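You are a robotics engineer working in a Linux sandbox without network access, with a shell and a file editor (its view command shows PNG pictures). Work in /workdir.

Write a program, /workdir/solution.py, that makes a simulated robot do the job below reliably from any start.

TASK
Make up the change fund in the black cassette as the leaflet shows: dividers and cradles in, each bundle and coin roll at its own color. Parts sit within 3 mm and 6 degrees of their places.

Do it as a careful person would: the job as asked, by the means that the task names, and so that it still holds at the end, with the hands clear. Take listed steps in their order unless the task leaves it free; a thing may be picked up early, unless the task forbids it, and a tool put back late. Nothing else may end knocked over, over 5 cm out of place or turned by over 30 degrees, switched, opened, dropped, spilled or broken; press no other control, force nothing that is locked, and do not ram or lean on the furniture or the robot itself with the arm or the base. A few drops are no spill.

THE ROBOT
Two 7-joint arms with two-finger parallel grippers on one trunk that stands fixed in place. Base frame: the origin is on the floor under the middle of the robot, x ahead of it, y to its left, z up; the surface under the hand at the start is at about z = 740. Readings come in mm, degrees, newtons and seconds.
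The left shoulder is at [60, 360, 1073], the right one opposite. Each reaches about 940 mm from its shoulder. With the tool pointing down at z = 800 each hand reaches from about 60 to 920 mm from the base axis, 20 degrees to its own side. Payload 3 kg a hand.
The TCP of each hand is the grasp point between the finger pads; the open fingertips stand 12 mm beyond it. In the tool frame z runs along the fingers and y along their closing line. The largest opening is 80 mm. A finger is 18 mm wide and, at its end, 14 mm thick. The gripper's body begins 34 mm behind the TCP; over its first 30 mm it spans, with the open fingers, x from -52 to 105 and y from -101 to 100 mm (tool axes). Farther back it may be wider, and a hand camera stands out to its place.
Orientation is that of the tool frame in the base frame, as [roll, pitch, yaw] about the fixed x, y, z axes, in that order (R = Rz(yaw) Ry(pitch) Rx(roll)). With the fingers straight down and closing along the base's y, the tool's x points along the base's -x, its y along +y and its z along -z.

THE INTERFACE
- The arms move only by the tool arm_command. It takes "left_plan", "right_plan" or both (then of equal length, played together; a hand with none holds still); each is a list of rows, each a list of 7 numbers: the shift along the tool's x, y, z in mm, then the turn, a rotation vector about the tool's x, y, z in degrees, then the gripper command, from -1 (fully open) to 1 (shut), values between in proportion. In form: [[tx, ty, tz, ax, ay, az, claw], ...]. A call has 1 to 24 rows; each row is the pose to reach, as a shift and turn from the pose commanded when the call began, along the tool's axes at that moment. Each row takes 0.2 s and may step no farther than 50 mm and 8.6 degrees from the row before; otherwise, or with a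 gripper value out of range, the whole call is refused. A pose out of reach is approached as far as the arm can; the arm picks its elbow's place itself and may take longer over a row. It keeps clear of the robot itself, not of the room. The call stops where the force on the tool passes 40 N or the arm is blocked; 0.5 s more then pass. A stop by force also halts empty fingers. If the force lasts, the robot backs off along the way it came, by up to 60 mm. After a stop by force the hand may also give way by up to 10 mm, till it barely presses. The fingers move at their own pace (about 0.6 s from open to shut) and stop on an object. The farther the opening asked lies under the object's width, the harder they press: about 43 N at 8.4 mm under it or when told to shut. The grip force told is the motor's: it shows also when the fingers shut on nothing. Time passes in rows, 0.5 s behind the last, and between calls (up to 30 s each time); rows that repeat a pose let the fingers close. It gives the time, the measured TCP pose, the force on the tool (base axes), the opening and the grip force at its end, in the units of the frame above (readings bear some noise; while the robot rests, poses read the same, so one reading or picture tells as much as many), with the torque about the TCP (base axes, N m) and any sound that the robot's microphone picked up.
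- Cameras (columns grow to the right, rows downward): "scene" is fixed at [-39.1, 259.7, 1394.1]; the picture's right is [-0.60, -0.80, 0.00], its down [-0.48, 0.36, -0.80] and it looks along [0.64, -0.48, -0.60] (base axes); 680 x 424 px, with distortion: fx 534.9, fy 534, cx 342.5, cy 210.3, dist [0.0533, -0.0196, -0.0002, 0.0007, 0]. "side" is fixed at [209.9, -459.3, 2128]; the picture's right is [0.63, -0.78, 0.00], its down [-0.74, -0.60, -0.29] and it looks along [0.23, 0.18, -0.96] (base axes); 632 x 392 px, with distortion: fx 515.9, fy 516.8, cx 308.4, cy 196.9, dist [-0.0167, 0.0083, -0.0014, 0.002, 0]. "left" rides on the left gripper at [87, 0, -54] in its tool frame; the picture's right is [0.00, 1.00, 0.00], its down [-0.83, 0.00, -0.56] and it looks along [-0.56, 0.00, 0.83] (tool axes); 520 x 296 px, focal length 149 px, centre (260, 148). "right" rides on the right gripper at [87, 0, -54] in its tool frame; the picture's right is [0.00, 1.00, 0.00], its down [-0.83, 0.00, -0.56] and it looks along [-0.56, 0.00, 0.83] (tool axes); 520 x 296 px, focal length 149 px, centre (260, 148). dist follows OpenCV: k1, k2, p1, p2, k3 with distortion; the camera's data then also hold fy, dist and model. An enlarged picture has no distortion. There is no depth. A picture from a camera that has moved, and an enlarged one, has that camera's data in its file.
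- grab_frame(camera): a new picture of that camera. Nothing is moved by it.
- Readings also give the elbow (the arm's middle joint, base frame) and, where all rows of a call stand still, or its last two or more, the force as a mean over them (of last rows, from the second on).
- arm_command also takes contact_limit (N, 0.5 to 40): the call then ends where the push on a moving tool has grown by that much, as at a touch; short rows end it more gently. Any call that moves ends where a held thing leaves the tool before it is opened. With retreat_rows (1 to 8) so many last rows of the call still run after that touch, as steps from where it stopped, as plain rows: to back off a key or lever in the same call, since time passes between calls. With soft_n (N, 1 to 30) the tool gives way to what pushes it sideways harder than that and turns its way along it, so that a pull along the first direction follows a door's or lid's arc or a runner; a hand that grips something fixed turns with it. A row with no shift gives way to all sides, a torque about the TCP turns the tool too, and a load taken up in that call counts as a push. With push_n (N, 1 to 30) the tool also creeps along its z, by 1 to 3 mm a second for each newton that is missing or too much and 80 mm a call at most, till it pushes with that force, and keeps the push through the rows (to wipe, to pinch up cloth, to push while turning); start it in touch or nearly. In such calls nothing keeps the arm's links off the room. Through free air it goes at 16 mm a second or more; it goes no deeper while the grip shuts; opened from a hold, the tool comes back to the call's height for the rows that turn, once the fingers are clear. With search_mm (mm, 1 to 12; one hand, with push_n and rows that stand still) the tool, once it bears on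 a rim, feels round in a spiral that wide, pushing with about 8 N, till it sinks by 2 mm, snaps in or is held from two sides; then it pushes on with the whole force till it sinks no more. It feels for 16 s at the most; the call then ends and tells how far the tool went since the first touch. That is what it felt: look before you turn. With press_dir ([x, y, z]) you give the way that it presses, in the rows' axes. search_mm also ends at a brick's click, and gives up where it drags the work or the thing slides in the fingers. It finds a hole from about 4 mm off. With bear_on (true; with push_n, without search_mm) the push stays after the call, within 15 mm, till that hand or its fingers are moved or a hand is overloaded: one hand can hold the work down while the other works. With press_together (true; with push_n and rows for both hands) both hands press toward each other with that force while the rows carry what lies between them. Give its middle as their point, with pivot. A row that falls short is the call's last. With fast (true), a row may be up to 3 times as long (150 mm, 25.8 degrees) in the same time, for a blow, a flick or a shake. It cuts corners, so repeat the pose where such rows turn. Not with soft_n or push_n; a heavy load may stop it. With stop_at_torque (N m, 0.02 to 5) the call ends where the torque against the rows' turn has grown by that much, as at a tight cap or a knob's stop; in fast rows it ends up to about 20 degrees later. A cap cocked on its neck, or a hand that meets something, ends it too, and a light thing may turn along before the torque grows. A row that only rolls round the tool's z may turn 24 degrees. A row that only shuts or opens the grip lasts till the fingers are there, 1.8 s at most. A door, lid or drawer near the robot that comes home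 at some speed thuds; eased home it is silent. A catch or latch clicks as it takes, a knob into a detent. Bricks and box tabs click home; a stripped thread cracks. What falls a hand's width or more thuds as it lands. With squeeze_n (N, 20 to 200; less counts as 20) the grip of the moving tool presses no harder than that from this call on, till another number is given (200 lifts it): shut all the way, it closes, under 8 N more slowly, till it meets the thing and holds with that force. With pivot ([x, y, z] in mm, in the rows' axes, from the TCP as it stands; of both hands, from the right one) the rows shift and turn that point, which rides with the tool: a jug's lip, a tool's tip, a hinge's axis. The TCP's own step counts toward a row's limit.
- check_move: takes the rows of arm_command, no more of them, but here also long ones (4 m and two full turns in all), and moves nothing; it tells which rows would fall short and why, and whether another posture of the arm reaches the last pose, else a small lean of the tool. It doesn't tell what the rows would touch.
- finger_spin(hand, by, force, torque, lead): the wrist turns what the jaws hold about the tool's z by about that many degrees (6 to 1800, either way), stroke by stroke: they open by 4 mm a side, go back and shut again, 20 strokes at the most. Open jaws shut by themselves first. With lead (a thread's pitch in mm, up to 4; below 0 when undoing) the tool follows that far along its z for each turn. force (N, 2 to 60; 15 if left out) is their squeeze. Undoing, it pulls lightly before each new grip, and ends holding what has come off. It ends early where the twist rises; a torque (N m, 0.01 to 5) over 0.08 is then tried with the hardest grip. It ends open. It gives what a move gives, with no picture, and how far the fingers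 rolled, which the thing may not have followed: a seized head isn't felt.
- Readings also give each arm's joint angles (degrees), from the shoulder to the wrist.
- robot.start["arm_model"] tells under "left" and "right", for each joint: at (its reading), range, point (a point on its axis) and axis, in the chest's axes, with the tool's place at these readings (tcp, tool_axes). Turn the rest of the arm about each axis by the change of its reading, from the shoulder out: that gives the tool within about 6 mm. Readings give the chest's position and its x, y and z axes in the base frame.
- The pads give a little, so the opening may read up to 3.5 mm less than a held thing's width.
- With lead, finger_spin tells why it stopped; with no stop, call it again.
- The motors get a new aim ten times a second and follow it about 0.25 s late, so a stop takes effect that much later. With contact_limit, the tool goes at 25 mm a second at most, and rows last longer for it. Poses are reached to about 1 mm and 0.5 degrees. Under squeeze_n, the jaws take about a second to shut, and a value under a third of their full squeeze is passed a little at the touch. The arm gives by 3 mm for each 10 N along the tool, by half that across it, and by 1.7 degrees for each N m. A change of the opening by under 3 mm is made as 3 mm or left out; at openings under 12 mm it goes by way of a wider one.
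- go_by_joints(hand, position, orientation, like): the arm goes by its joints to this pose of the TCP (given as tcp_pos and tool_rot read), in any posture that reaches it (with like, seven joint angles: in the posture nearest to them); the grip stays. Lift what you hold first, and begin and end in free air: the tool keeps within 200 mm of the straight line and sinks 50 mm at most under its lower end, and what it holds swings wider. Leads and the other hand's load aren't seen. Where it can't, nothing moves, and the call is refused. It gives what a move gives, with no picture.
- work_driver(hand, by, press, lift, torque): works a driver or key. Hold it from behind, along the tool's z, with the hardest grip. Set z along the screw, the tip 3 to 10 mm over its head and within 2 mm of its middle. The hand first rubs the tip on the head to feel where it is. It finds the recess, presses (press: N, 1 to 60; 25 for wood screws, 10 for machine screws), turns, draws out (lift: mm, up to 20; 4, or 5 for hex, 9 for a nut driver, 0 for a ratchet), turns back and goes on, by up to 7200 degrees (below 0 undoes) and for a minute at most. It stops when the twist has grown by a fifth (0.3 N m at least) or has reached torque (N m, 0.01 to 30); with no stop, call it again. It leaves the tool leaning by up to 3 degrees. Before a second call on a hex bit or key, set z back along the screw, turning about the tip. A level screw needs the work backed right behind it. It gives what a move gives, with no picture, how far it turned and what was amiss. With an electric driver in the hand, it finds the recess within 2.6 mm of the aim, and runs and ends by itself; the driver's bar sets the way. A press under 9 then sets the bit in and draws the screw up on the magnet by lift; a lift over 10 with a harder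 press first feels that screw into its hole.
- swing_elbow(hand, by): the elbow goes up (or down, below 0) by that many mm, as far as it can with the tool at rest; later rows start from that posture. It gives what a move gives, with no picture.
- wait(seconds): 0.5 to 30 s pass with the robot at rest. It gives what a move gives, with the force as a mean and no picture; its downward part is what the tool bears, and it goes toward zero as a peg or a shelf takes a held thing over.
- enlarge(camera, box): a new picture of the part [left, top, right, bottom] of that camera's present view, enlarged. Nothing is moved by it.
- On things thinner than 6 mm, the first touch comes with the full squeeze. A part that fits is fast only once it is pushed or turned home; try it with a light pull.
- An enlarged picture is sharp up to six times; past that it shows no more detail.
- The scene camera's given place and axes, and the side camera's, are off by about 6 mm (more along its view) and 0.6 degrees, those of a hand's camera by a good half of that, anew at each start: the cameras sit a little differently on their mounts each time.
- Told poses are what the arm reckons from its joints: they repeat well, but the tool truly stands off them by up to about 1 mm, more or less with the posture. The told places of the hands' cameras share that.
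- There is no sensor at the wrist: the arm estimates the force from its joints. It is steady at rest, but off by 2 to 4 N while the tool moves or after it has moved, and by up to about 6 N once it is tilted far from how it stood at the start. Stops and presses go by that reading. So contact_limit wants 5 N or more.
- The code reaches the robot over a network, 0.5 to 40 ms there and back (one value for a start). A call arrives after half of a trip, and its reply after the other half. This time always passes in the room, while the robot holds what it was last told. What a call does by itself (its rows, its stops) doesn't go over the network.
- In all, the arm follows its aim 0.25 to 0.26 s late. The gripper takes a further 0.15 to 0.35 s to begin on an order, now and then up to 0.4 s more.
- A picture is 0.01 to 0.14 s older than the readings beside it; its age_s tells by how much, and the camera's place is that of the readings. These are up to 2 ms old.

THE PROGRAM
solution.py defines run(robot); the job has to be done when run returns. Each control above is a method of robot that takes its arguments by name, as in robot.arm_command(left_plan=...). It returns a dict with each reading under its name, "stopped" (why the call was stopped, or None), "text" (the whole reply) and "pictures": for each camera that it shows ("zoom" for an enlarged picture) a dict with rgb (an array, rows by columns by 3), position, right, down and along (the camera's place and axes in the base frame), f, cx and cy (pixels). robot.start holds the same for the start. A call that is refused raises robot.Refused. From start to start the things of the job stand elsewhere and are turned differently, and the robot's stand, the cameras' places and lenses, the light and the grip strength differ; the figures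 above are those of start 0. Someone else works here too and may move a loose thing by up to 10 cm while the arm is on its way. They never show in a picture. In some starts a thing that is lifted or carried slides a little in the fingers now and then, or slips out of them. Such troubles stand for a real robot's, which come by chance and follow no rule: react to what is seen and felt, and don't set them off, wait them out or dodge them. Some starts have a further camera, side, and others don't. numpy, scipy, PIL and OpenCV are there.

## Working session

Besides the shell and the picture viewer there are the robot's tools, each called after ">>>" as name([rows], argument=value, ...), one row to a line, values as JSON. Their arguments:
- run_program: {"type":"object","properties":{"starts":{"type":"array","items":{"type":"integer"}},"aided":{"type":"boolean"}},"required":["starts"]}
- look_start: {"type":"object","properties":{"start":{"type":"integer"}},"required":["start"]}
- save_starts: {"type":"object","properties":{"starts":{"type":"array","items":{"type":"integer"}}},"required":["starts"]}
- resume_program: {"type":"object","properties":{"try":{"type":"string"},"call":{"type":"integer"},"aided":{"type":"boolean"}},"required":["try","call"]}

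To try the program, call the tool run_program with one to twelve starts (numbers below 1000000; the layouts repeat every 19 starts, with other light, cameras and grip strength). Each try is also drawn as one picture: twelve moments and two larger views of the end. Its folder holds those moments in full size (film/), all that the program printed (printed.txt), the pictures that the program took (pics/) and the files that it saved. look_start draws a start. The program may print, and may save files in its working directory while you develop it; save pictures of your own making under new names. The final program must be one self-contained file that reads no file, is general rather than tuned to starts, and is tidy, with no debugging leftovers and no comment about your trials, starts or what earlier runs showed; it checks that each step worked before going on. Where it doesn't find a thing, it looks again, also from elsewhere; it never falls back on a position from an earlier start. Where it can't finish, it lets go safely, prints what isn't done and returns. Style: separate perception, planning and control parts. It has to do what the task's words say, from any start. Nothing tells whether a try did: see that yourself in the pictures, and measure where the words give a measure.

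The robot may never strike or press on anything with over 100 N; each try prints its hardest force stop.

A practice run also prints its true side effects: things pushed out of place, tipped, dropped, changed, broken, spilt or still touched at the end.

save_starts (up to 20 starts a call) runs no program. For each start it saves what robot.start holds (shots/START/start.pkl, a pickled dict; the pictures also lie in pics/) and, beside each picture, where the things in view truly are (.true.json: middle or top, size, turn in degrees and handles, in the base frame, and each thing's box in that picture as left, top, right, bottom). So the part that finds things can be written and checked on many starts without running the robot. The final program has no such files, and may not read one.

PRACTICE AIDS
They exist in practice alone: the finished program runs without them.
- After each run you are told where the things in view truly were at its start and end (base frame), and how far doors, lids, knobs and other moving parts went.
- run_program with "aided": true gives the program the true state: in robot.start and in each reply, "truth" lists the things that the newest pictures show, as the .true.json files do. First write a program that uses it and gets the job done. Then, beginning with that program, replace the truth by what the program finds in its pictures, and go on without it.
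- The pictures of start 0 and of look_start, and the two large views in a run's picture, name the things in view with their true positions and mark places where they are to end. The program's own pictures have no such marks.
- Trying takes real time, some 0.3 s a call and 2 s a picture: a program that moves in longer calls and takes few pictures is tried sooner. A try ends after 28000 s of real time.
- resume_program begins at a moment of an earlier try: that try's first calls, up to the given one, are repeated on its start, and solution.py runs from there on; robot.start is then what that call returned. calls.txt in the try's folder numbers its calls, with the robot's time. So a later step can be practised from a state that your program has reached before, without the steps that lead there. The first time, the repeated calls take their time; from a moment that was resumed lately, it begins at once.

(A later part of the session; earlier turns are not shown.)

```bash
cd /workdir; sed -n 1,400p src/3_perception.py
```

```text
# ======================================================================================
# Perception
# ======================================================================================

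EDGE_BINS = 8
BLUR_GAMMA = 1.6
NARROW, WIDE = (1.8, 1.2, 0.8, 0.6), (4, 2.5, 1.5, 1.0, 0.6)  # how far a fit looks for edges, round by round
FOUND, CLEAR, SURE = 0.55, 0.7, 0.8  # qualities of a fit
SEARCH_RADIUS = 170.0
LONGEST_PATCH = 240.0  # of one color, that parts can make
TOLERANCES = {"divider": 3.0, "cradle": 3.0, "roll": 3.0, "bundle": 2.2}  # only a bundle has play in its seat


@dataclass
class Camera:
    """What has been learnt about a hand camera: how it truly sits, and how it renders the table."""
    table_color: np.ndarray = None
    mount_error: np.ndarray = field(default_factory=pose)


class View:
    """A picture of a hand camera, with the state of that hand."""

    def __init__(self, picture, camera, tool, opening):
        self.rgb = np.asarray(picture["rgb"], np.float32)
        self.camera, self.tool, self.opening = camera, tool, opening
        self.told = pose_from_axes(picture["position"],
                                   np.column_stack([picture["right"], picture["down"], picture["along"]]))
        self.focal = picture["f"]
        self.centre = np.array([picture["cx"], picture["cy"]]) - 0.5
        self.extent = np.array(self.rgb.shape[1::-1])
        self.index = log.pictures  #dbg

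    @property
    def frame(self):
        return self.told @ self.camera.mount_error

    @property
    def eye(self):
        return self.frame[:3, 3]

    def pixels(self, in_camera):
        return self.centre + self.focal * in_camera[..., :2] / np.maximum(in_camera[..., 2:], 1.0)

    def placed(self, points):
        return transform(inverse(self.frame), points)

    def rays(self, pixels):
        return np.column_stack([(pixels - self.centre) / self.focal, np.ones(len(pixels))]) @ self.frame[:3, :3].T

    def on_plane(self, pixels, z):
        rays = self.rays(pixels)
        return self.eye + rays * ((z - self.eye[2]) / np.minimum(rays[:, 2:], -1e-3))

    def lookup(self, in_camera):
        """Row and column of each point, and whether the picture shows it unless another thing hides it."""
        whole, depth = np.rint(self.pixels(in_camera)).astype(np.int32), in_camera[..., 2]
        columns = np.clip(whole[..., 0], 0, self.extent[0] - 1)
        rows = np.clip(whole[..., 1], 0, self.extent[1] - 1)
        return rows, columns, (depth > 15) & (depth < self.open_depths[rows, columns])

    @cached_property
    def open_depths(self):
        """For each pixel, how far the view is free of the hand itself."""
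        depths = np.zeros(self.rgb.shape[:2], np.float32)
        depths[3:-3, 3:-3] = np.inf
        for corners in [*finger_boxes(self.opening), HAND_BODY[0]]:
            placed = self.placed(transform(self.tool, box_corners(corners + [[-1.5, -1.5, -1.5], [1.5, 1.5, 2.0]])))
            outline = cv2.convexHull(np.clip(self.pixels(placed), -2e4, 2e4).astype(np.int32))
            covered = cv2.fillConvexPoly(np.zeros(depths.shape, np.uint8), outline, 1) > 0
            depths[covered] = np.minimum(depths[covered], placed[:, 2].min())
        return depths

    @cached_property
    def open_area(self):
        return np.isinf(self.open_depths)

    @cached_property
    def labels(self):
        """Masks of the materials, judged against the color of the table."""
        relative = (cv2.GaussianBlur(self.rgb, (0, 0), 0.8) + 1) / self.camera.table_color
        hue, saturation, value = cv2.split(cv2.cvtColor(relative.astype(np.float32), cv2.COLOR_RGB2HSV))
        smooth = np.log(cv2.GaussianBlur(relative, (0, 0), 1.0))
        warm, cool = smooth[..., 0] - smooth[..., 1], smooth[..., 2] - smooth[..., 1]
        vivid = (saturation > 0.42) & (value > 0.25)
        nearest = np.abs(wrapped(hue[..., None] - np.array(list(HUES.values()), np.float32)))
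        tinted = (saturation > 0.3) & (value > 0.2)
        labels = {color: grown(tinted & (nearest.argmin(2) == i) & (nearest[..., i] < 22))
                  for i, color in enumerate(COLORS)}
        labels["vivid"] = vivid
        labels["dark"] = ~vivid & (value < 0.62)
        labels["grey"] = ~vivid & (cool > 0.06) & (cool < 0.25) & (warm < 0) & (warm > -0.15) & (value > 0.42)
        labels["paper"] = ~vivid & (warm < -0.02) & (cool < 0.06) & (value > 0.4)
        labels["white"] = ~vivid & (value > 1.1)
        labels["table"] = (np.abs(warm) < 0.03) & (np.abs(cool) < 0.05) & (value > 0.6) & (value < 1.3)
        return labels

    @cached_property
    def table_area(self):
        """The part of the picture that the table top and the things on it take up."""
        bare = (self.labels["table"] & self.open_area).astype(np.uint8)
        bare = cv2.morphologyEx(bare, cv2.MORPH_OPEN, np.ones((7, 7), np.uint8))
        count, patches, stats, _ = cv2.connectedComponentsWithStats(bare)
        area = np.zeros_like(bare)
        if count < 2:
            return area == 0
        sizes = stats[1:, cv2.CC_STAT_AREA]
        large = np.isin(patches, 1 + np.flatnonzero(sizes >= 0.2 * sizes.max())).astype(np.uint8)
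        cv2.fillConvexPoly(area, cv2.convexHull(cv2.findNonZero(large)), 1)
        return cv2.erode(area, np.ones((5, 5), np.uint8)).astype(bool)

    @cached_property
    def light(self):
        """The picture on a scale of brightness on which blur does not shift an edge."""
        return (self.rgb + 1) ** BLUR_GAMMA

    @cached_property
    def edge_threshold(self):
        """The least step, in grey levels per pixel, that stands out from the grain."""
        smooth = cv2.GaussianBlur(self.rgb, (0, 0), 1.0)
        return max(0.9, 2.6 * float(np.median(np.linalg.norm(smooth[:, 2:] - smooth[:, :-2], axis=2))) / 2)

    @cached_property
    def edge_distances(self):
        """For each direction of an edge, the distance in pixels to the nearest such edge."""
        smooth = cv2.GaussianBlur(self.rgb, (0, 0), 0.9)
        dx, dy = (cv2.Sobel(smooth, cv2.CV_32F, *order) for order in ((1, 0), (0, 1)))
        strongest = (dx * dx + dy * dy).argmax(2)[..., None]
        dx, dy = (np.take_along_axis(slope, strongest, 2)[..., 0] for slope in (dx, dy))
        level = 80 * self.edge_threshold
        edges = cv2.Canny((10 * dx).astype(np.int16), (10 * dy).astype(np.int16), level, 1.8 * level, L2gradient=True)
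        angle = np.arctan2(dx, -dy) / np.pi * EDGE_BINS
        maps = []
        for k in range(EDGE_BINS):
            alike = np.abs((angle - k + EDGE_BINS / 2) % EDGE_BINS - EDGE_BINS / 2) < 1.0
            maps.append(cv2.distanceTransform((~((edges > 0) & alike)).astype(np.uint8), cv2.DIST_L2, 3))
        return np.array(maps)


def grown(mask):
    return cv2.dilate(mask.astype(np.uint8), cv2.getStructuringElement(cv2.MORPH_CROSS, (3, 3))) > 0


def measure_table_color(view):
    """The commonest color where the picture shows the plane of the table before the robot."""
    points = grid(np.arange(380, 780, 8), np.arange(-560, 380, 8), [TABLE_Z])
    rows, columns, seen = view.lookup(view.placed(points))
    colors = view.rgb[rows[seen], columns[seen]] + 1
    typical = np.median(colors, 0)
    return np.median(colors[np.abs(np.log(colors / typical)).max(1) < 0.25], 0)


def hidden_by(things, points, eye):
    hidden = np.zeros(len(points), bool)
    for thing in things:
        back = inverse(thing.frame)
        hidden |= blocked(transform(back, points), transform(back, eye), thing.shape.boxes, -0.3)
    return hidden


def free_depths(view, things, shunned):
    """For each pixel, how far the view is free of these things; zero where it shows one with the shunned look."""
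    columns, rows = np.meshgrid(*(np.arange(0, length, 3) + 1 for length in view.extent))
    rays = view.rays(np.column_stack([columns.ravel(), rows.ravel()]))
    depths, alike = np.full(len(rays), np.inf), np.zeros(len(rays), bool)
    for thing in things:
        back = inverse(thing.frame)
        eye, local = transform(back, view.eye), rays @ back[:3, :3].T
        met = np.flatnonzero(entry_shares(eye, local, thing.shape.bounds, 0) < depths)
        own = entry_shares(eye, local[met], thing.shape.boxes, -0.3)
        alike[met[own < depths[met]]] = thing.shape.look == shunned
        depths[met] = np.minimum(depths[met], own)
    return np.where(alike, 0, depths).reshape(rows.shape).repeat(3, 0).repeat(3, 1)


# ---- Matching a model's edges with a picture's ---------------------------------------

@dataclass
class Matches:
    """Edge points of a shape that the view shows, and the picture's edges that were found near some of them."""
    view: View
    visible: np.ndarray   # indices into the shape's edges
    found: np.ndarray
    points: np.ndarray
    normals: np.ndarray   # in the picture
    outward: np.ndarray   # on the outline 1 or -1, as the normal points; elsewhere 0
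    targets: np.ndarray


def steps_across(view, pixels, normals, reach):
    """Which of the pixels have a step in color within reach along their normal, and how far along."""
    offsets = np.arange(-np.ceil(reach.max()) - 3, np.ceil(reach.max()) + 3.5, 0.5)
    strips = pixels[:, None, None] + offsets[:, None, None] * normals[:, None, None]
    strips = strips + np.arange(-2, 3)[:, None] * (normals[:, ::-1] * [1, -1])[:, None, None]
    colors = cv2.remap(view.light, strips.astype(np.float32).reshape(len(pixels), -1, 2), None, cv2.INTER_CUBIC,
                       borderMode=cv2.BORDER_REPLICATE).reshape(len(pixels), len(offsets), 5, 3).mean(2)
    taps = np.arange(-4, 5, dtype=np.float32)
    taps = taps * np.exp(-taps ** 2 / 4)
    slope = np.linalg.norm(cv2.filter2D(colors, -1, 2 * taps[None] / (taps @ np.arange(-4, 5))), axis=2)
    left, middle, right, offsets = slope[:, :-2], slope[:, 1:-1], slope[:, 2:], offsets[1:-1]
    step = middle / BLUR_GAMMA / np.maximum(colors[:, 1:-1].mean(2), 1) ** (1 - 1 / BLUR_GAMMA)
    peaks = (middle >= left) & (middle > right) & (step > view.edge_threshold) & (np.abs(offsets) <= reach)
    appeal = peaks * np.sqrt(step) * np.exp(-(offsets / reach) ** 2)
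    found = np.flatnonzero(appeal.max(1) > 0)
    best = appeal.argmax(1)[found]
    left, middle, right = left[found, best], middle[found, best], right[found, best]
    return found, offsets[best] + 0.25 * (left - right) / (left - 2 * middle + right)


def match_edges(view, shape, frame, reach, things):
    """Looks across each visible edge, as far as reach (mm), for the step in color that it makes."""
    edges, local = shape.edges, inverse(view.frame) @ frame
    eye = inverse(local)[:3, 3]
    placed = transform(local, edges.points)
    pixels = view.pixels(placed)
    resolved = shape.is_bold | (view.focal > 0.7 * placed[:, 2])
    visible = np.flatnonzero(edges.facing(eye) & view.lookup(placed)[2] & resolved)
    if shape.kind != "roll":
        visible = visible[~blocked(edges.points[visible], eye, shape.boxes, -0.6)]
    visible = visible[~hidden_by(things, transform(frame, edges.points[visible]), view.eye)]
    pixels, placed = pixels[visible], placed[visible]

    def in_picture(directions):
        return unit(view.pixels(placed + 0.1 * directions @ local[:3, :3].T) - pixels)

    normals = in_picture(edges.directions[visible])[:, ::-1] * [-1, 1]
    outward = np.sign((in_picture(edges.normals[visible].sum(1)) * normals).sum(1)) * edges.outlining(eye)[visible]
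    found, across = np.zeros(0, int), np.zeros(0)
    if len(visible):
        found, across = steps_across(view, pixels, normals, np.clip(reach * view.focal / placed[:, 2:], 1.3, 20))
    return Matches(view, visible, visible[found], edges.points[visible[found]], normals[found], outward[found],
                   pixels[found] + across[:, None] * normals[found])


def edge_residuals(matches, frame):
    """The misses in pixels, their slopes by the thing's and by the camera's pose, and the pixels to a mm."""
    view = matches.view
    arms = matches.points @ frame[:3, :3].T
    placed = transform(inverse(view.frame), arms + frame[:3, 3])
    misses = ((view.pixels(placed) - matches.targets) * matches.normals).sum(1)
    scale = view.focal / placed[:, 2]
    sideways = (matches.normals * placed[:, :2]).sum(1) / placed[:, 2]
    by_point = scale[:, None] * np.column_stack([matches.normals, -sideways])
    by_base = by_point @ view.frame[:3, :3].T
    by_thing = np.hstack([by_base, np.radians(np.cross(arms, by_base))])
    by_camera = -np.hstack([by_point, np.radians(np.cross(placed, by_point))])
    return misses, by_thing, by_camera, scale


def robust_weights(misses, scale, reach):
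    return 1 / (1 + (misses / np.maximum(0.35 * reach * scale, 0.35)) ** 2)


def separation(shape, frames, other):
    """How far the shape's ends and sides lie apart in two poses, whichever way round it is turned."""
    frames = np.asarray(frames)
    axes = [0] if shape.kind == "roll" else [0, 1, 2]
    spans, others = (f[..., :3, axes] * shape.size[axes] / 2 for f in (frames, other))
    turned = np.minimum(np.linalg.norm(spans - others, axis=-2), np.linalg.norm(spans + others, axis=-2))
    return np.linalg.norm(frames[..., :3, 3] - other[:3, 3], axis=-1) + turned.max(-1)


@dataclass
class Prior:
    """How far a pose may stray from its guess: spreads in mm and degrees along the given axes."""
    spread: tuple
    axes: np.ndarray = field(default_factory=lambda: np.eye(3))


ON_SUPPORT = Prior((15, 15, 1.5, 0.7, 0.7, 10))
IN_SLOT = Prior((1, 1, 0.5, 0.3, 0.3, 0.3))
RESTING = Prior((15, 15, 2, 2, 2, 10))
ANYHOW = Prior((15, 15, 15, 15, 15, 15))


@dataclass
class Fit:
    frame: np.ndarray
    support: float    # the share of its edges that the pictures bear out
    evidence: float   # their number, against that of the others
    color: float

    @property
    def quality(self):
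        return self.support * min(1.0, self.color + 0.2)


def better(*fits):
    return max((fit for fit in fits if fit), key=lambda fit: fit.quality, default=None)


def best_proven(fits):
    return max(fits, key=lambda fit: fit.evidence, default=None)


def favored(expected, rival):
    """The expected fit, unless its rival is clearly better."""
    return rival if rival and rival.quality > max(expected.quality + 0.1, FOUND + 0.1) else expected


def is_found(fit):
    return fit is not None and fit.quality >= FOUND


class Matcher:
    """Rates and refines poses of one shape by some views, with other things standing about."""

    def __init__(self, views, shape, things=(), apart=False, fewest=(12, 25)):
        """With apart, the shape is not looked for in front of things that look like it.

        Fewest is how many points of its short and of its long edges have to show for a fit to count in full.
        """
        self.views, self.shape, self.things, self.fewest = views, shape, things, fewest
        self.depths = [free_depths(view, things, shape.look if apart else None) for view in views]

    # ---- Many poses at once ----

    def sights(self, frames, points):
        """For each view: the poses and the points in its axes, its eye in the shape's, the pixels, and which show."""
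        for view, depths in zip(self.views, self.depths):
            local = (inverse(view.frame) @ frames).astype(np.float32)
            placed = points.astype(np.float32) @ local[:, :3, :3].transpose(0, 2, 1) + local[:, None, :3, 3]
            eyes = -np.einsum("kji,kj->ki", local[:, :3, :3], local[:, :3, 3])
            rows, columns, seen = view.lookup(placed)
            yield view, local, placed, eyes, (rows, columns), seen & (placed[..., 2] < depths[rows, columns] + 4)

    def color_agreement(self, frames):
        """For each pose, the share of the shape's surface that shows its own material; its own color has to show."""
        shape, agreed, shown, facing_most = self.shape, 0, 0, 1e-6
        for view, _, _, eyes, (rows, columns), seen in self.sights(frames, shape.spots):
            facing = np.maximum((unit(eyes[:, None] - shape.spots) * shape.spot_normals).sum(2) - 0.15, 0)
            agrees = [view.labels[label][rows[:, i], columns[:, i]] for i, label in enumerate(shape.spot_labels)]
            agreed += np.stack(agrees, 1) * facing * seen
            shown += facing * seen
            facing_most += facing.sum(1)
        own = np.array(shape.spot_labels) == shape.look
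        telling = (agreed[:, own].sum(1) + 0.1) / (shown[:, own].sum(1) + 0.1)
        return np.minimum(agreed.sum(1) / np.maximum(shown.sum(1), 0.35 * facing_most), 2 * telling)

    def edge_agreement(self, frames, reach):
        """For each pose, how near the shape's bold edges come to edges of the pictures; reach is in mm."""
        edges, near, shown, facing_most = self.shape.bold, 0, 0, 1e-6
        for view, local, placed, eyes, (rows, columns), seen in self.sights(frames, edges.points):
            along = edges.directions.astype(np.float32) @ local[:, :3, :3].transpose(0, 2, 1)
            slope = along[..., :2] * placed[..., 2:] - placed[..., :2] * along[..., 2:]
            bins = np.rint(np.arctan2(slope[..., 1], slope[..., 0]) / np.pi * EDGE_BINS).astype(np.int32) % EDGE_BINS
            facing = edges.facing(eyes)
            radius = np.maximum(reach * view.focal / np.maximum(placed[..., 2], 1.0), 2.0)
            near += (np.maximum(1 - view.edge_distances[bins, rows, columns] / radius, 0) * facing * seen).sum(1)
            shown += (facing * seen).sum(1)
            facing_most += facing.sum(1)
        return near / np.maximum(shown, 0.45 * facing_most)

    def most_promising(self, frames, reach, count):
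        """The poses that suit the pictures best, no two of them alike."""
        def in_batches(rate, *arguments):
            return np.concatenate([rate(frames[i:i + 3000], *arguments) for i in range(0, len(frames), 3000)])

        colors = in_batches(self.color_agreement) if len(frames) else np.zeros(1)
        keep = np.flatnonzero(colors >= max(0.6 * colors.max(), 0.2))
        keep = keep[np.argsort(-colors[keep], kind="stable")[:60000]]
        if not len(keep):
            return []
        frames, chosen = frames[keep], []
        scores = in_batches(self.edge_agreement, reach) * (0.5 + colors[keep])
        while len(chosen) < count and scores.max() > 0:
            chosen.append(frames[scores.argmax()])
            scores[separation(self.shape, frames, chosen[-1]) < 1.2 * reach] = 0
        return chosen

    # ---- One pose ----

    def rate(self, found, frame, halo):
        """How well the pictures bear the pose out; the shape's short edges count as much as its long ones."""
        lengthwise = np.abs(self.shape.edges.directions[:, 0]) > 0.9
        hits, tried = np.zeros(2), np.zeros(2)
        for matches in found:
            misses, _, _, scale = edge_residuals(matches, frame)
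            close = np.abs(misses + halo * matches.outward) < np.maximum(0.4 * scale, 0.7)
            hits += np.bincount(lengthwise[matches.found[close]], minlength=2)
            tried += np.bincount(lengthwise[matches.visible], minlength=2)
        support = np.average(hits / np.maximum(tried, self.fewest), weights=(1, lengthwise.any()))
        return Fit(frame, support, hits.sum() - 0.8 * (tried - hits).sum(), self.color_agreement(frame[None])[0])

    def fit(self, guess, prior, reaches):
        """Moves the guess till the shape's edges lie on those of the pictures."""
        axes = np.eye(7)
        axes[:6, :6] = np.kron(np.eye(2), prior.axes)
        stiffness = axes @ np.diag(1 / np.square((*prior.spread, 0.35))) @ axes.T
        frame, halo = guess, 0.0  # the halo is how many pixels wider than it is the outline shows
        for reach in reaches:
            found = [match_edges(view, self.shape, frame, reach, self.things) for view in self.views]
            for _ in range(2):
                normal, pull = stiffness.copy(), stiffness @ np.append(departure(frame, guess), halo)
                for matches in found:
                    misses, slopes, _, scale = edge_residuals(matches, frame)
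                    misses, slopes = misses + halo * matches.outward, np.column_stack([slopes, matches.outward])
                    weights = robust_weights(misses, scale, reach) / max(1.0, reach) ** 2
                    normal += slopes.T @ (slopes * weights[:, None])
```

```bash
cd /workdir; sed -n 401,800p src/3_perception.py
```

```text
                    pull += slopes.T @ (misses * weights)
                step = -np.linalg.solve(normal, pull)
                frame, halo = nudged(frame, step), np.clip(halo + step[6], -0.4, 0.4)
        return self.rate(found, frame, halo)

    def fits(self, guesses, prior):
        return [self.fit(guess, prior, reaches) for guess in guesses for reaches in (NARROW, WIDE)]

    def refit(self, guess, prior):
        """The best fit near the guess; a long part also gets tries farther along itself."""
        fit = better(*self.fits([guess], prior))
        if fit.quality < 0.92:
            rival = better(*(self.fit(fit.frame @ pose(X * x), prior, NARROW) for x in (-9, -6, -3, 3, 6, 9)))
            fit = rival if rival.quality > fit.quality + 0.03 else fit
        return fit

    def best_fit(self, frames, prior, reach, count):
        """The best of the fits that begin at the most promising of these poses and run into nothing; or None."""
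        fit = better(*filter(self.has_room, self.fits(self.most_promising(frames, reach, count), prior)))
        return fit and better(fit, *filter(self.has_room, [self.refit(fit.frame, prior)]))

    def has_room(self, fit):
        solids = [thing for thing in self.things if thing.shape.kind != "rack"]
        core = transform(fit.frame, self.shape.core)
        return core[:, 2].min() > TABLE_Z - 12 and (distance_inside(core, solids) > 0).mean() < 0.08

    # ---- A pose of any kind ----

    def hull(self, middle, radius):
        """The places around the middle that all views allow for the shape's material, and some show it at."""
        reach = np.arange(-radius, radius, 5.0)
        cells = grid(middle[0] + reach, middle[1] + reach, np.arange(TABLE_Z + 5, TABLE_Z + 115, 5))
        shown, denied = 0, 0
        for view, _, _, _, pixels, seen in self.sights(np.eye(4)[None], cells):
            material = cv2.dilate(view.labels[self.shape.look].astype(np.uint8), np.ones((3, 3)))[pixels] > 0
            shown, denied = shown + (seen & material)[0], denied + (seen & ~material)[0]
        return cells[(shown >= min(2, len(self.views))) & (denied == 0)]

    def explore(self, middle, radius):
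        """The best fit of the shape lying anyhow around the middle, bred from random poses; or None."""
        cells, chance = self.hull(middle, radius), np.random.default_rng(0)
        if not len(cells):
            return None
        frames = tumbled(cells[chance.integers(len(cells), size=60000)], chance)
        for reach in (14, 11, 8, 6, 4.5):
            leaders = self.most_promising(over_table(self.shape, frames), reach, 30)
            if not leaders:
                return None
            frames = np.concatenate([leaders, jolted(self.shape, np.repeat(leaders, 400, 0), 0.6 * reach, chance)])
        fit = self.best_fit(over_table(self.shape, frames), ANYHOW, 3.5, 8)
        return fit and self.right_way_up(fit)

    def right_way_up(self, fit):
        """Top and bottom have nearly the same outline; of the two, this gives the one that explains more edges."""
        rivals = [fit.frame @ pose(Z * z, X * 180) for z in (-2, 0, 2) if self.shape.kind in ("divider", "cradle")]
        fits = [fit, *filter(self.has_room, self.fits(rivals, ANYHOW))]
        log("  way up", [round(fit.evidence) for fit in fits])  #dbg
        return best_proven(fits)


def tumbled(places, chance):
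    """Random poses at these places, most of them flat on one side as things come to rest."""
    count = len(places)
    roll = 90 * chance.integers(4, size=count) + chance.uniform(-45, 45, count) * (chance.random(count) < 0.5)
    pitch = chance.normal(0, 1, count) * chance.choice((0, 8, 35), count, p=(0.5, 0.35, 0.15))
    frames = np.tile(np.eye(4), (count, 1, 1))
    angles = np.column_stack([roll, pitch, chance.uniform(0, 360, count)])
    frames[:, :3, :3] = Rotation.from_euler("xyz", angles, degrees=True).as_matrix()
    frames[:, :3, 3] = places + chance.normal(0, 2, (count, 3))
    return frames


def jolted(shape, frames, size, chance):
    """The poses, each changed at random by about this many mm in some of the ways that it can move."""
    count = len(frames)
    spreads = np.append(np.ones(3), np.degrees(2 / shape.size[[2, 0, 0]])) * (1.5, 1, 1, 1, 1, 1) * size
    steps = chance.normal(0, spreads, (count, 6)) * (chance.random((count, 6)) < 0.5)
    steps[:, 3] += 90 * chance.choice(4, count, p=(0.85, 0.05, 0.05, 0.05))
    changes = np.tile(np.eye(4), (count, 1, 1))
    changes[:, :3, :3], changes[:, :3, 3] = Rotation.from_rotvec(steps[:, 3:], degrees=True).as_matrix(), steps[:, :3]
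    return frames @ changes


def over_table(shape, frames):
    """Those of the poses in which the shape does not sink into the table."""
    spans = np.abs(frames[:, 2, :3]) * shape.size / 2
    drop = spans[:, 0] + (np.hypot(spans[:, 1], spans[:, 2]) if shape.kind == "roll" else spans[:, 1] + spans[:, 2])
    return frames[frames[:, 2, 3] - drop > TABLE_Z - 4]


def righted(shape, frame):
    """The same pose, told with the top upward as far as the shape is the same all round."""
    if shape.kind == "roll":
        up = frame[2, :3]
        return frame @ pose(turn=X * np.degrees(np.arctan2(-up[1], up[2])))
    return frame @ pose(turn=X * 180) if shape.kind == "bundle" and frame[2, 2] < -0.2 else frame


def level(frame):
    """The pose set flat on the table."""
    return at_height(pose(frame[:3, 3], Z * heading(frame[:3, 0])), TABLE_Z)


def calibrate(views, shape, seen_at):
    """Finds how the camera sits on its hand from where each view shows one thing; gives the thing's pose."""
    camera, frame = views[0].camera, level(seen_at[0])
    guess, found = frame, [match_edges(view, shape, own, 1.0, ()) for view, own in zip(views, seen_at)]
    spread = np.concatenate([(30, 30, 1, 0.2, 0.2, 10), (5, 5, 6, 0.45, 0.45, 0.45), np.full(3 * len(views), 0.2)])
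    slips = np.zeros((len(views), 3))  # where the arm stands off its readings, view by view
    for reach in (20, 4, 1.5, 1.0, 0.7, 0.5):
        if reach < 2:
            found = [match_edges(view, shape, shifted(frame, slip), reach, ()) for view, slip in zip(views, slips)]
        for _ in range(3):
            state = np.concatenate([departure(frame, guess), offset(np.eye(4), camera.mount_error), slips.ravel()])
            normal, pull = np.diag(1 / spread ** 2), state / spread ** 2
            for i, matches in enumerate(found):
                misses, by_thing, by_camera, scale = edge_residuals(matches, shifted(frame, slips[i]))
                slopes = np.hstack([by_thing, by_camera, np.kron(np.eye(len(views))[i], by_thing[:, :3])])
                weights = 3 * robust_weights(misses, scale, reach)
                normal += slopes.T @ (slopes * weights[:, None])
                pull += slopes.T @ (misses * weights)
            step = -np.linalg.solve(normal, pull)
            frame = nudged(frame, step[:6])
            camera.mount_error = camera.mount_error @ pose(step[6:9], step[9:12])
            slips += step[12:].reshape(-1, 3)
    return frame


# ---- Finding things ------------------------------------------------------------------

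def spread_over(view, label, z, spacing):
    """Places on a grid in the plane at z where the picture shows this material, in a patch that may be a thing's."""
    mask = view.labels[label] & view.open_area & (view.table_area if label == "grey" else True)
    points = view.on_plane(np.column_stack([columns, rows]), z)[:, :2]
    likely = on_table(points)
    if label in COLORS:
        patches = cv2.connectedComponents(mask.astype(np.uint8))[1][rows, columns]
        for patch in np.unique(patches[likely]):
            likely[patches == patch] &= np.ptp(points[patches == patch], axis=0).max() < LONGEST_PATCH
    return np.unique(np.rint(points[likely] / spacing), axis=0) * spacing


def on_table(points):
    return (points[:, 0] > 230) & (points[:, 0] < 1050) & (np.abs(points[:, 1]) < 950)


def laid_out(places, z, headings, rest=np.eye(4)):
    """Every pose with its origin at one of the places, turned to one of the headings."""
    turns = np.array([pose(turn=Z * angle) @ rest for angle in headings])
    frames = np.repeat(turns[None], len(places), 0)
    frames[:, :, :2, 3] = np.asarray(places).reshape(-1, 1, 2)
    frames[:, :, 2, 3] = z
    return frames.reshape(-1, 4, 4)


def read_colors(views, frame, places):
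    """The color that the pictures show at each of these places of the cassette, or None."""
    colors = []
    for place in places:
        points = transform(frame, place + grid((-4, 0, 4), (-5, 0, 5), (0,)))
        votes = np.zeros(len(COLORS))
        for view in views:
            rows, columns, seen = view.lookup(view.placed(points))
            votes += [(view.labels[color][rows, columns] & seen).sum() for color in COLORS]
        colors.append(COLORS[votes.argmax()] if votes.max() >= len(points) / 2 else None)
    return colors


def squared(grip):
    """The hand's pose in a part as shut fingers make it: the pads flat on two faces, the part midway between them."""
    axis = np.abs(grip[:3, 1]).argmax()
    normal = np.eye(3)[axis] * np.sign(grip[axis, 1])
    result = aligning(grip[:3, 1], normal) @ grip
    result[:3, 3] = grip[:3, 3] * (1 - np.abs(normal))
    return result


class Scene:
    """What is known of the things on the table, kept up to date from the pictures."""

    def __init__(self):
        self.cassette, self.leaflet = Thing(cassette_shape()), Thing(leaflet_shape())
        self.rack = Thing(rack_shape(RACK_SLOTS))
        self.parts = []

    def things(self, without=None):
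        everything = (self.cassette, self.leaflet, self.rack, *self.parts)
        return [thing for thing in everything if thing.frame is not None and thing is not without]

    def loose_parts(self):
        return [part for part in self.parts if part.frame is not None and not part.seated]

    def matcher(self, views, thing, apart=False):
        return Matcher(views, thing.shape, self.things(without=thing), apart)

    def place_of(self, part, turn=0):
        return self.cassette.frame @ part.place @ pose(turn=Z * turn)

    def misplacement(self, part, frame):
        """How far the part lies from its place in this pose, in mm and in degrees."""
        place = self.place_of(part)
        axes = [0] if part.shape.kind == "roll" else [0, 1, 2]
        cosines = (frame[:3, axes] * place[:3, axes]).sum(0)
        cosines[:2] = np.abs(cosines[:2])
        return np.linalg.norm((frame - place)[:3, 3]), np.degrees(np.arccos(np.clip(cosines.min(), -1, 1)))

    def is_in_place(self, part, frame):
        distance, angle = self.misplacement(part, frame)
        return distance < TOLERANCES[part.shape.kind] and angle < 5

    def over_cassette(self, points):
        local = transform(inverse(self.cassette.frame), points)
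        return (np.abs(local[..., :2]) < self.cassette.shape.size[:2] / 2).all(-1)

    # ---- The fixed things ----

    def cassette_near(self, views, guess, prior):
        """The best fit of the cassette near the guess; a camera that is told wrongly shows it shifted or scaled."""
        matcher, guess = self.matcher(views, self.cassette), level(guess)
        steps = grid(*2 * [np.arange(-21, 22, 3)], np.arange(-12, 13, 4), [0], [0], np.arange(-3, 4, 1.5))
        frames = np.array([nudged(guess, step) for step in steps])
        return best_proven(matcher.fits([guess, *matcher.most_promising(frames, 4, 4)], prior))

    def locate_cassette(self, view, guess=None):
        """The cassette's pose as this view shows it, near the guess or else anywhere; or None."""
        prior = Prior((15, 15, 6, 0.7, 0.7, 10))
        fit = None if guess is None else self.cassette_near([view], guess, prior)
        if fit is None or fit.support < CLEAR:
            places = spread_over(view, "dark", TABLE_Z + CASSETTE_TRAY, 8)
            frames = laid_out(places, TABLE_Z, np.arange(0, 360, 5))
            guesses = Matcher([view], self.cassette.shape).most_promising(frames, 10, 4)
            fit = best_proven(self.cassette_near([view], guess, prior) for guess in guesses)
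        log("  locate cassette", show(fit))  #dbg
        return fit.frame if fit is not None and fit.support >= CLEAR and fit.color > 0.5 else None

    def track_cassette(self, views):
        """Finds the cassette anew, at its last pose or else near it; tells whether it is there."""
        record("cassette", views, self)  #dbg
        prior = Prior((10, 10, 1.5, 0.2, 0.2, 5))
        fit = best_proven(self.matcher(views, self.cassette).fits([level(self.cassette.frame)], prior))
        if fit.support < SURE:
            fit = self.cassette_near(views, self.cassette.frame, prior)
        log("  cassette", show(fit, self.cassette.frame))  #dbg
        if fit.support >= FOUND:
            self.move_cassette(fit.frame)
        return fit.support >= FOUND

    def move_cassette(self, frame):
        for part in self.parts:
            if part.seated:
                part.frame = frame @ inverse(self.cassette.frame) @ part.frame
        self.cassette.frame = frame

    def find_leaflet(self, views):
        places = self.cassette.position[:2] + grid(np.arange(120, 340, 8), np.arange(-300, 300, 10))
        frames = laid_out(places, TABLE_Z, np.arange(-30, 31, 3), pose(turn=Y * LEAFLET_TILT))
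        fit = Matcher(views, self.leaflet.shape).best_fit(frames, Prior((20, 20, 2, 1, 2, 10)), 12, 4)
        log("leaflet", show(fit))  #dbg
        if fit is not None and fit.support >= FOUND:  # its white is no sure sign, as shadows fall on it
            self.leaflet.frame = fit.frame

    def read_plan(self, views):
        """Lists the parts in the leaflet's order, each with the place that the cassette's colors give it."""
        frame = self.cassette.frame
        pockets = read_colors(views, frame, [np.array([x, y, POCKET_FLOOR]) for x, y in POCKETS])
        bays = read_colors(views, frame, [np.array([-91.5, y, CASSETTE_WALL]) for y in BAY_YS])
        if set(pockets) != set(ROLL_SIZES) or None in bays or len(set(bays)) < len(bays):
            return
        seats = [(divider_shape(), (0, y), BILL_FLOOR) for y in SLOT_YS]
        seats += [(cradle_shape(color), xy, POCKET_FLOOR) for color, xy in zip(pockets, POCKETS)]
        seats += [(roll_shape(color), xy, POCKET_FLOOR + CRADLE_FLOOR) for color, xy in zip(pockets, POCKETS)]
        seats += [(bundle_shape(color), (0, y), BILL_FLOOR) for color, y in zip(bays, BAY_YS)]
        self.parts = [Thing(shape, place=pose((*xy, floor + shape.size[2] / 2))) for shape, xy, floor in seats]

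    def infer_rack(self):
        """Puts the rack under the row of dividers and bundles, as long as the parts not yet seen may make it."""
        row = [part for part in self.loose_parts() if part.shape.kind in ("divider", "bundle")]
        if row:
            yaw = np.median([wrapped(2 * heading(part.frame[:3, 0])) / 2 for part in row])
            frame = at_height(pose(np.median([part.position for part in row], 0), Z * yaw), TABLE_Z)
            across = transform(inverse(frame), [part.position for part in row])[:, 1]
            spanned = min(round(np.ptp(across) / RACK_PITCH) + 1, RACK_SLOTS)
            self.rack = Thing(rack_shape(2 * RACK_SLOTS - spanned), frame @ pose(Y * (across.min() + across.max()) / 2))

    def free_slots(self, part):
        """The poses that a divider or a bundle would have in the rack's slots that no other part fills."""
        if self.rack.frame is None or part.shape.kind not in ("divider", "bundle"):
            return []
        last = (self.rack.shape.size[1] - RACK_PITCH) / 2 - 1
        slots = [self.rack.frame @ pose((0, y, HOLDER_FLOOR + part.shape.size[2] / 2))
                 for y in np.arange(-last, last + 1, RACK_PITCH)]
        others = [other for other in self.loose_parts() if other is not part]
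        return [slot for slot in slots if all(np.linalg.norm(other.position - slot[:3, 3]) > 25 for other in others)]

    # ---- The parts ----

    def search(self, part, view):
        """The best fit of a part that stands the right way up anywhere on the table; or None."""
        record("search", [view], self, part)  #dbg
        shape, matcher = part.shape, self.matcher([view], part, apart=True)
        fit = better(*(matcher.fit(slot, IN_SLOT, NARROW) for slot in self.free_slots(part)))
        if not is_found(fit):
            top = TABLE_Z + (0 if shape.kind == "cradle" else HOLDER_FLOOR) + shape.size[2]
            places = spread_over(view, shape.look, top - (8 if shape.kind == "cradle" else 1), 3)
            tops = np.column_stack([places, np.full(len(places), top - 4)])
            free = ~hidden_by(matcher.things, tops, view.eye) & ~self.over_cassette(tops)
            frames = laid_out(places[free], top - shape.size[2] / 2, np.arange(-90, 90, 400 / shape.size[0]))
            fit = matcher.best_fit(frames, ON_SUPPORT, 5, 6)
        log("survey", part, show(fit), true(part, fit))  #dbg
        return fit

    def track(self, part, views, prior=RESTING):
        """Finds the part anew at its last pose; tells whether it is there."""
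        record("track", views, self, part)  #dbg
        matcher = self.matcher(views, part)
        fit = matcher.refit(part.frame, prior)
        if fit.quality < SURE:
            steps = grid(*2 * [np.arange(-15, 16, 2.5)], *3 * [[0]], np.arange(-8, 9, 2))
            fit = favored(fit, matcher.best_fit(np.array([nudged(part.frame, step) for step in steps]), prior, 3, 4))
        log("  track", part, show(fit, part.frame), true(part, fit))  #dbg
        if is_found(fit) and matcher.has_room(fit):
            part.frame = righted(part.shape, fit.frame)
            return True
        return False

    def confirm(self, part, views):
        """Whether the views show the part in its place."""
        return self.track(part, views) and self.is_in_place(part, part.frame)

    def review(self, views, middle, wanted):
        """Looks for the wanted part around the middle, and for any other there that is no longer as it was."""
        record("review", views, self, wanted, middle)  #dbg
        if self.over_cassette(middle):
            self.track_cassette(views)
        near = [part for part in self.loose_parts()
                if np.linalg.norm((part.position - middle)[:2]) < 60 + part.shape.size[0] / 2]
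        doubtful = {part: part.frame for part in near if not self.track(part, views, ANYHOW)}
        for part in doubtful:
            part.lose()
        for part in dict.fromkeys([wanted, *doubtful]):
            if part.frame is None:
                matcher = self.matcher(views, part)
                fit = self.matcher(views, part, apart=True).explore(middle, SEARCH_RADIUS)
                if fit is None or fit.quality < SURE:
                    fit = better(fit, matcher.explore(middle, SEARCH_RADIUS))
                log("  explored", part, show(fit), true(part, fit))  #dbg
                if part in doubtful:
                    fit = better(fit, matcher.refit(doubtful[part], ANYHOW))
                if is_found(fit):
                    part.frame = righted(part.shape, fit.frame)

    def examine(self, part, views):
        """Checks a new find by close views, which also tell its top from its bottom."""
        record("examine", views, self, part)  #dbg
        if self.track(part, views, ANYHOW):
            matcher = self.matcher(views, part)
            part.frame = matcher.right_way_up(matcher.fit(part.frame, ANYHOW, NARROW)).frame
            log("  examined", part, euler(part.frame), true(part, part.frame))  #dbg
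        else:
            part.frame = None

    def track_in_hand(self, part, view, grip):
        """The hand's pose in the held part, which may have slid between the pads since it was grip; or None."""
        record("hand", [view], self, part, grip)  #dbg
        matcher = Matcher([view], part.shape, fewest=(12, 8 if part.shape.kind == "roll" else 25))
        prior = Prior((6, 0.7, 4, 0.2, 6, 0.4), view.tool[:3, :3])
        back = inverse(squared(grip))
        fit = matcher.refit(view.tool @ back, prior)
        if fit.quality < SURE:
            slides = grid(np.arange(-24, 25, 3), np.arange(-8, 19, 2), np.arange(-30, 31, 2.5))
            frames = np.array([view.tool @ pose((x, 0, z), Y * pitch) @ back for x, z, pitch in slides])
            fit = favored(fit, matcher.best_fit(frames, prior, 3, 6))
        log("  in hand", round(fit.quality, 2), offset(np.eye(4), inverse(view.tool) @ fit.frame @ squared(grip)).round(1), true(part, fit))  #dbg
        return inverse(fit.frame) @ view.tool if is_found(fit) else None
```

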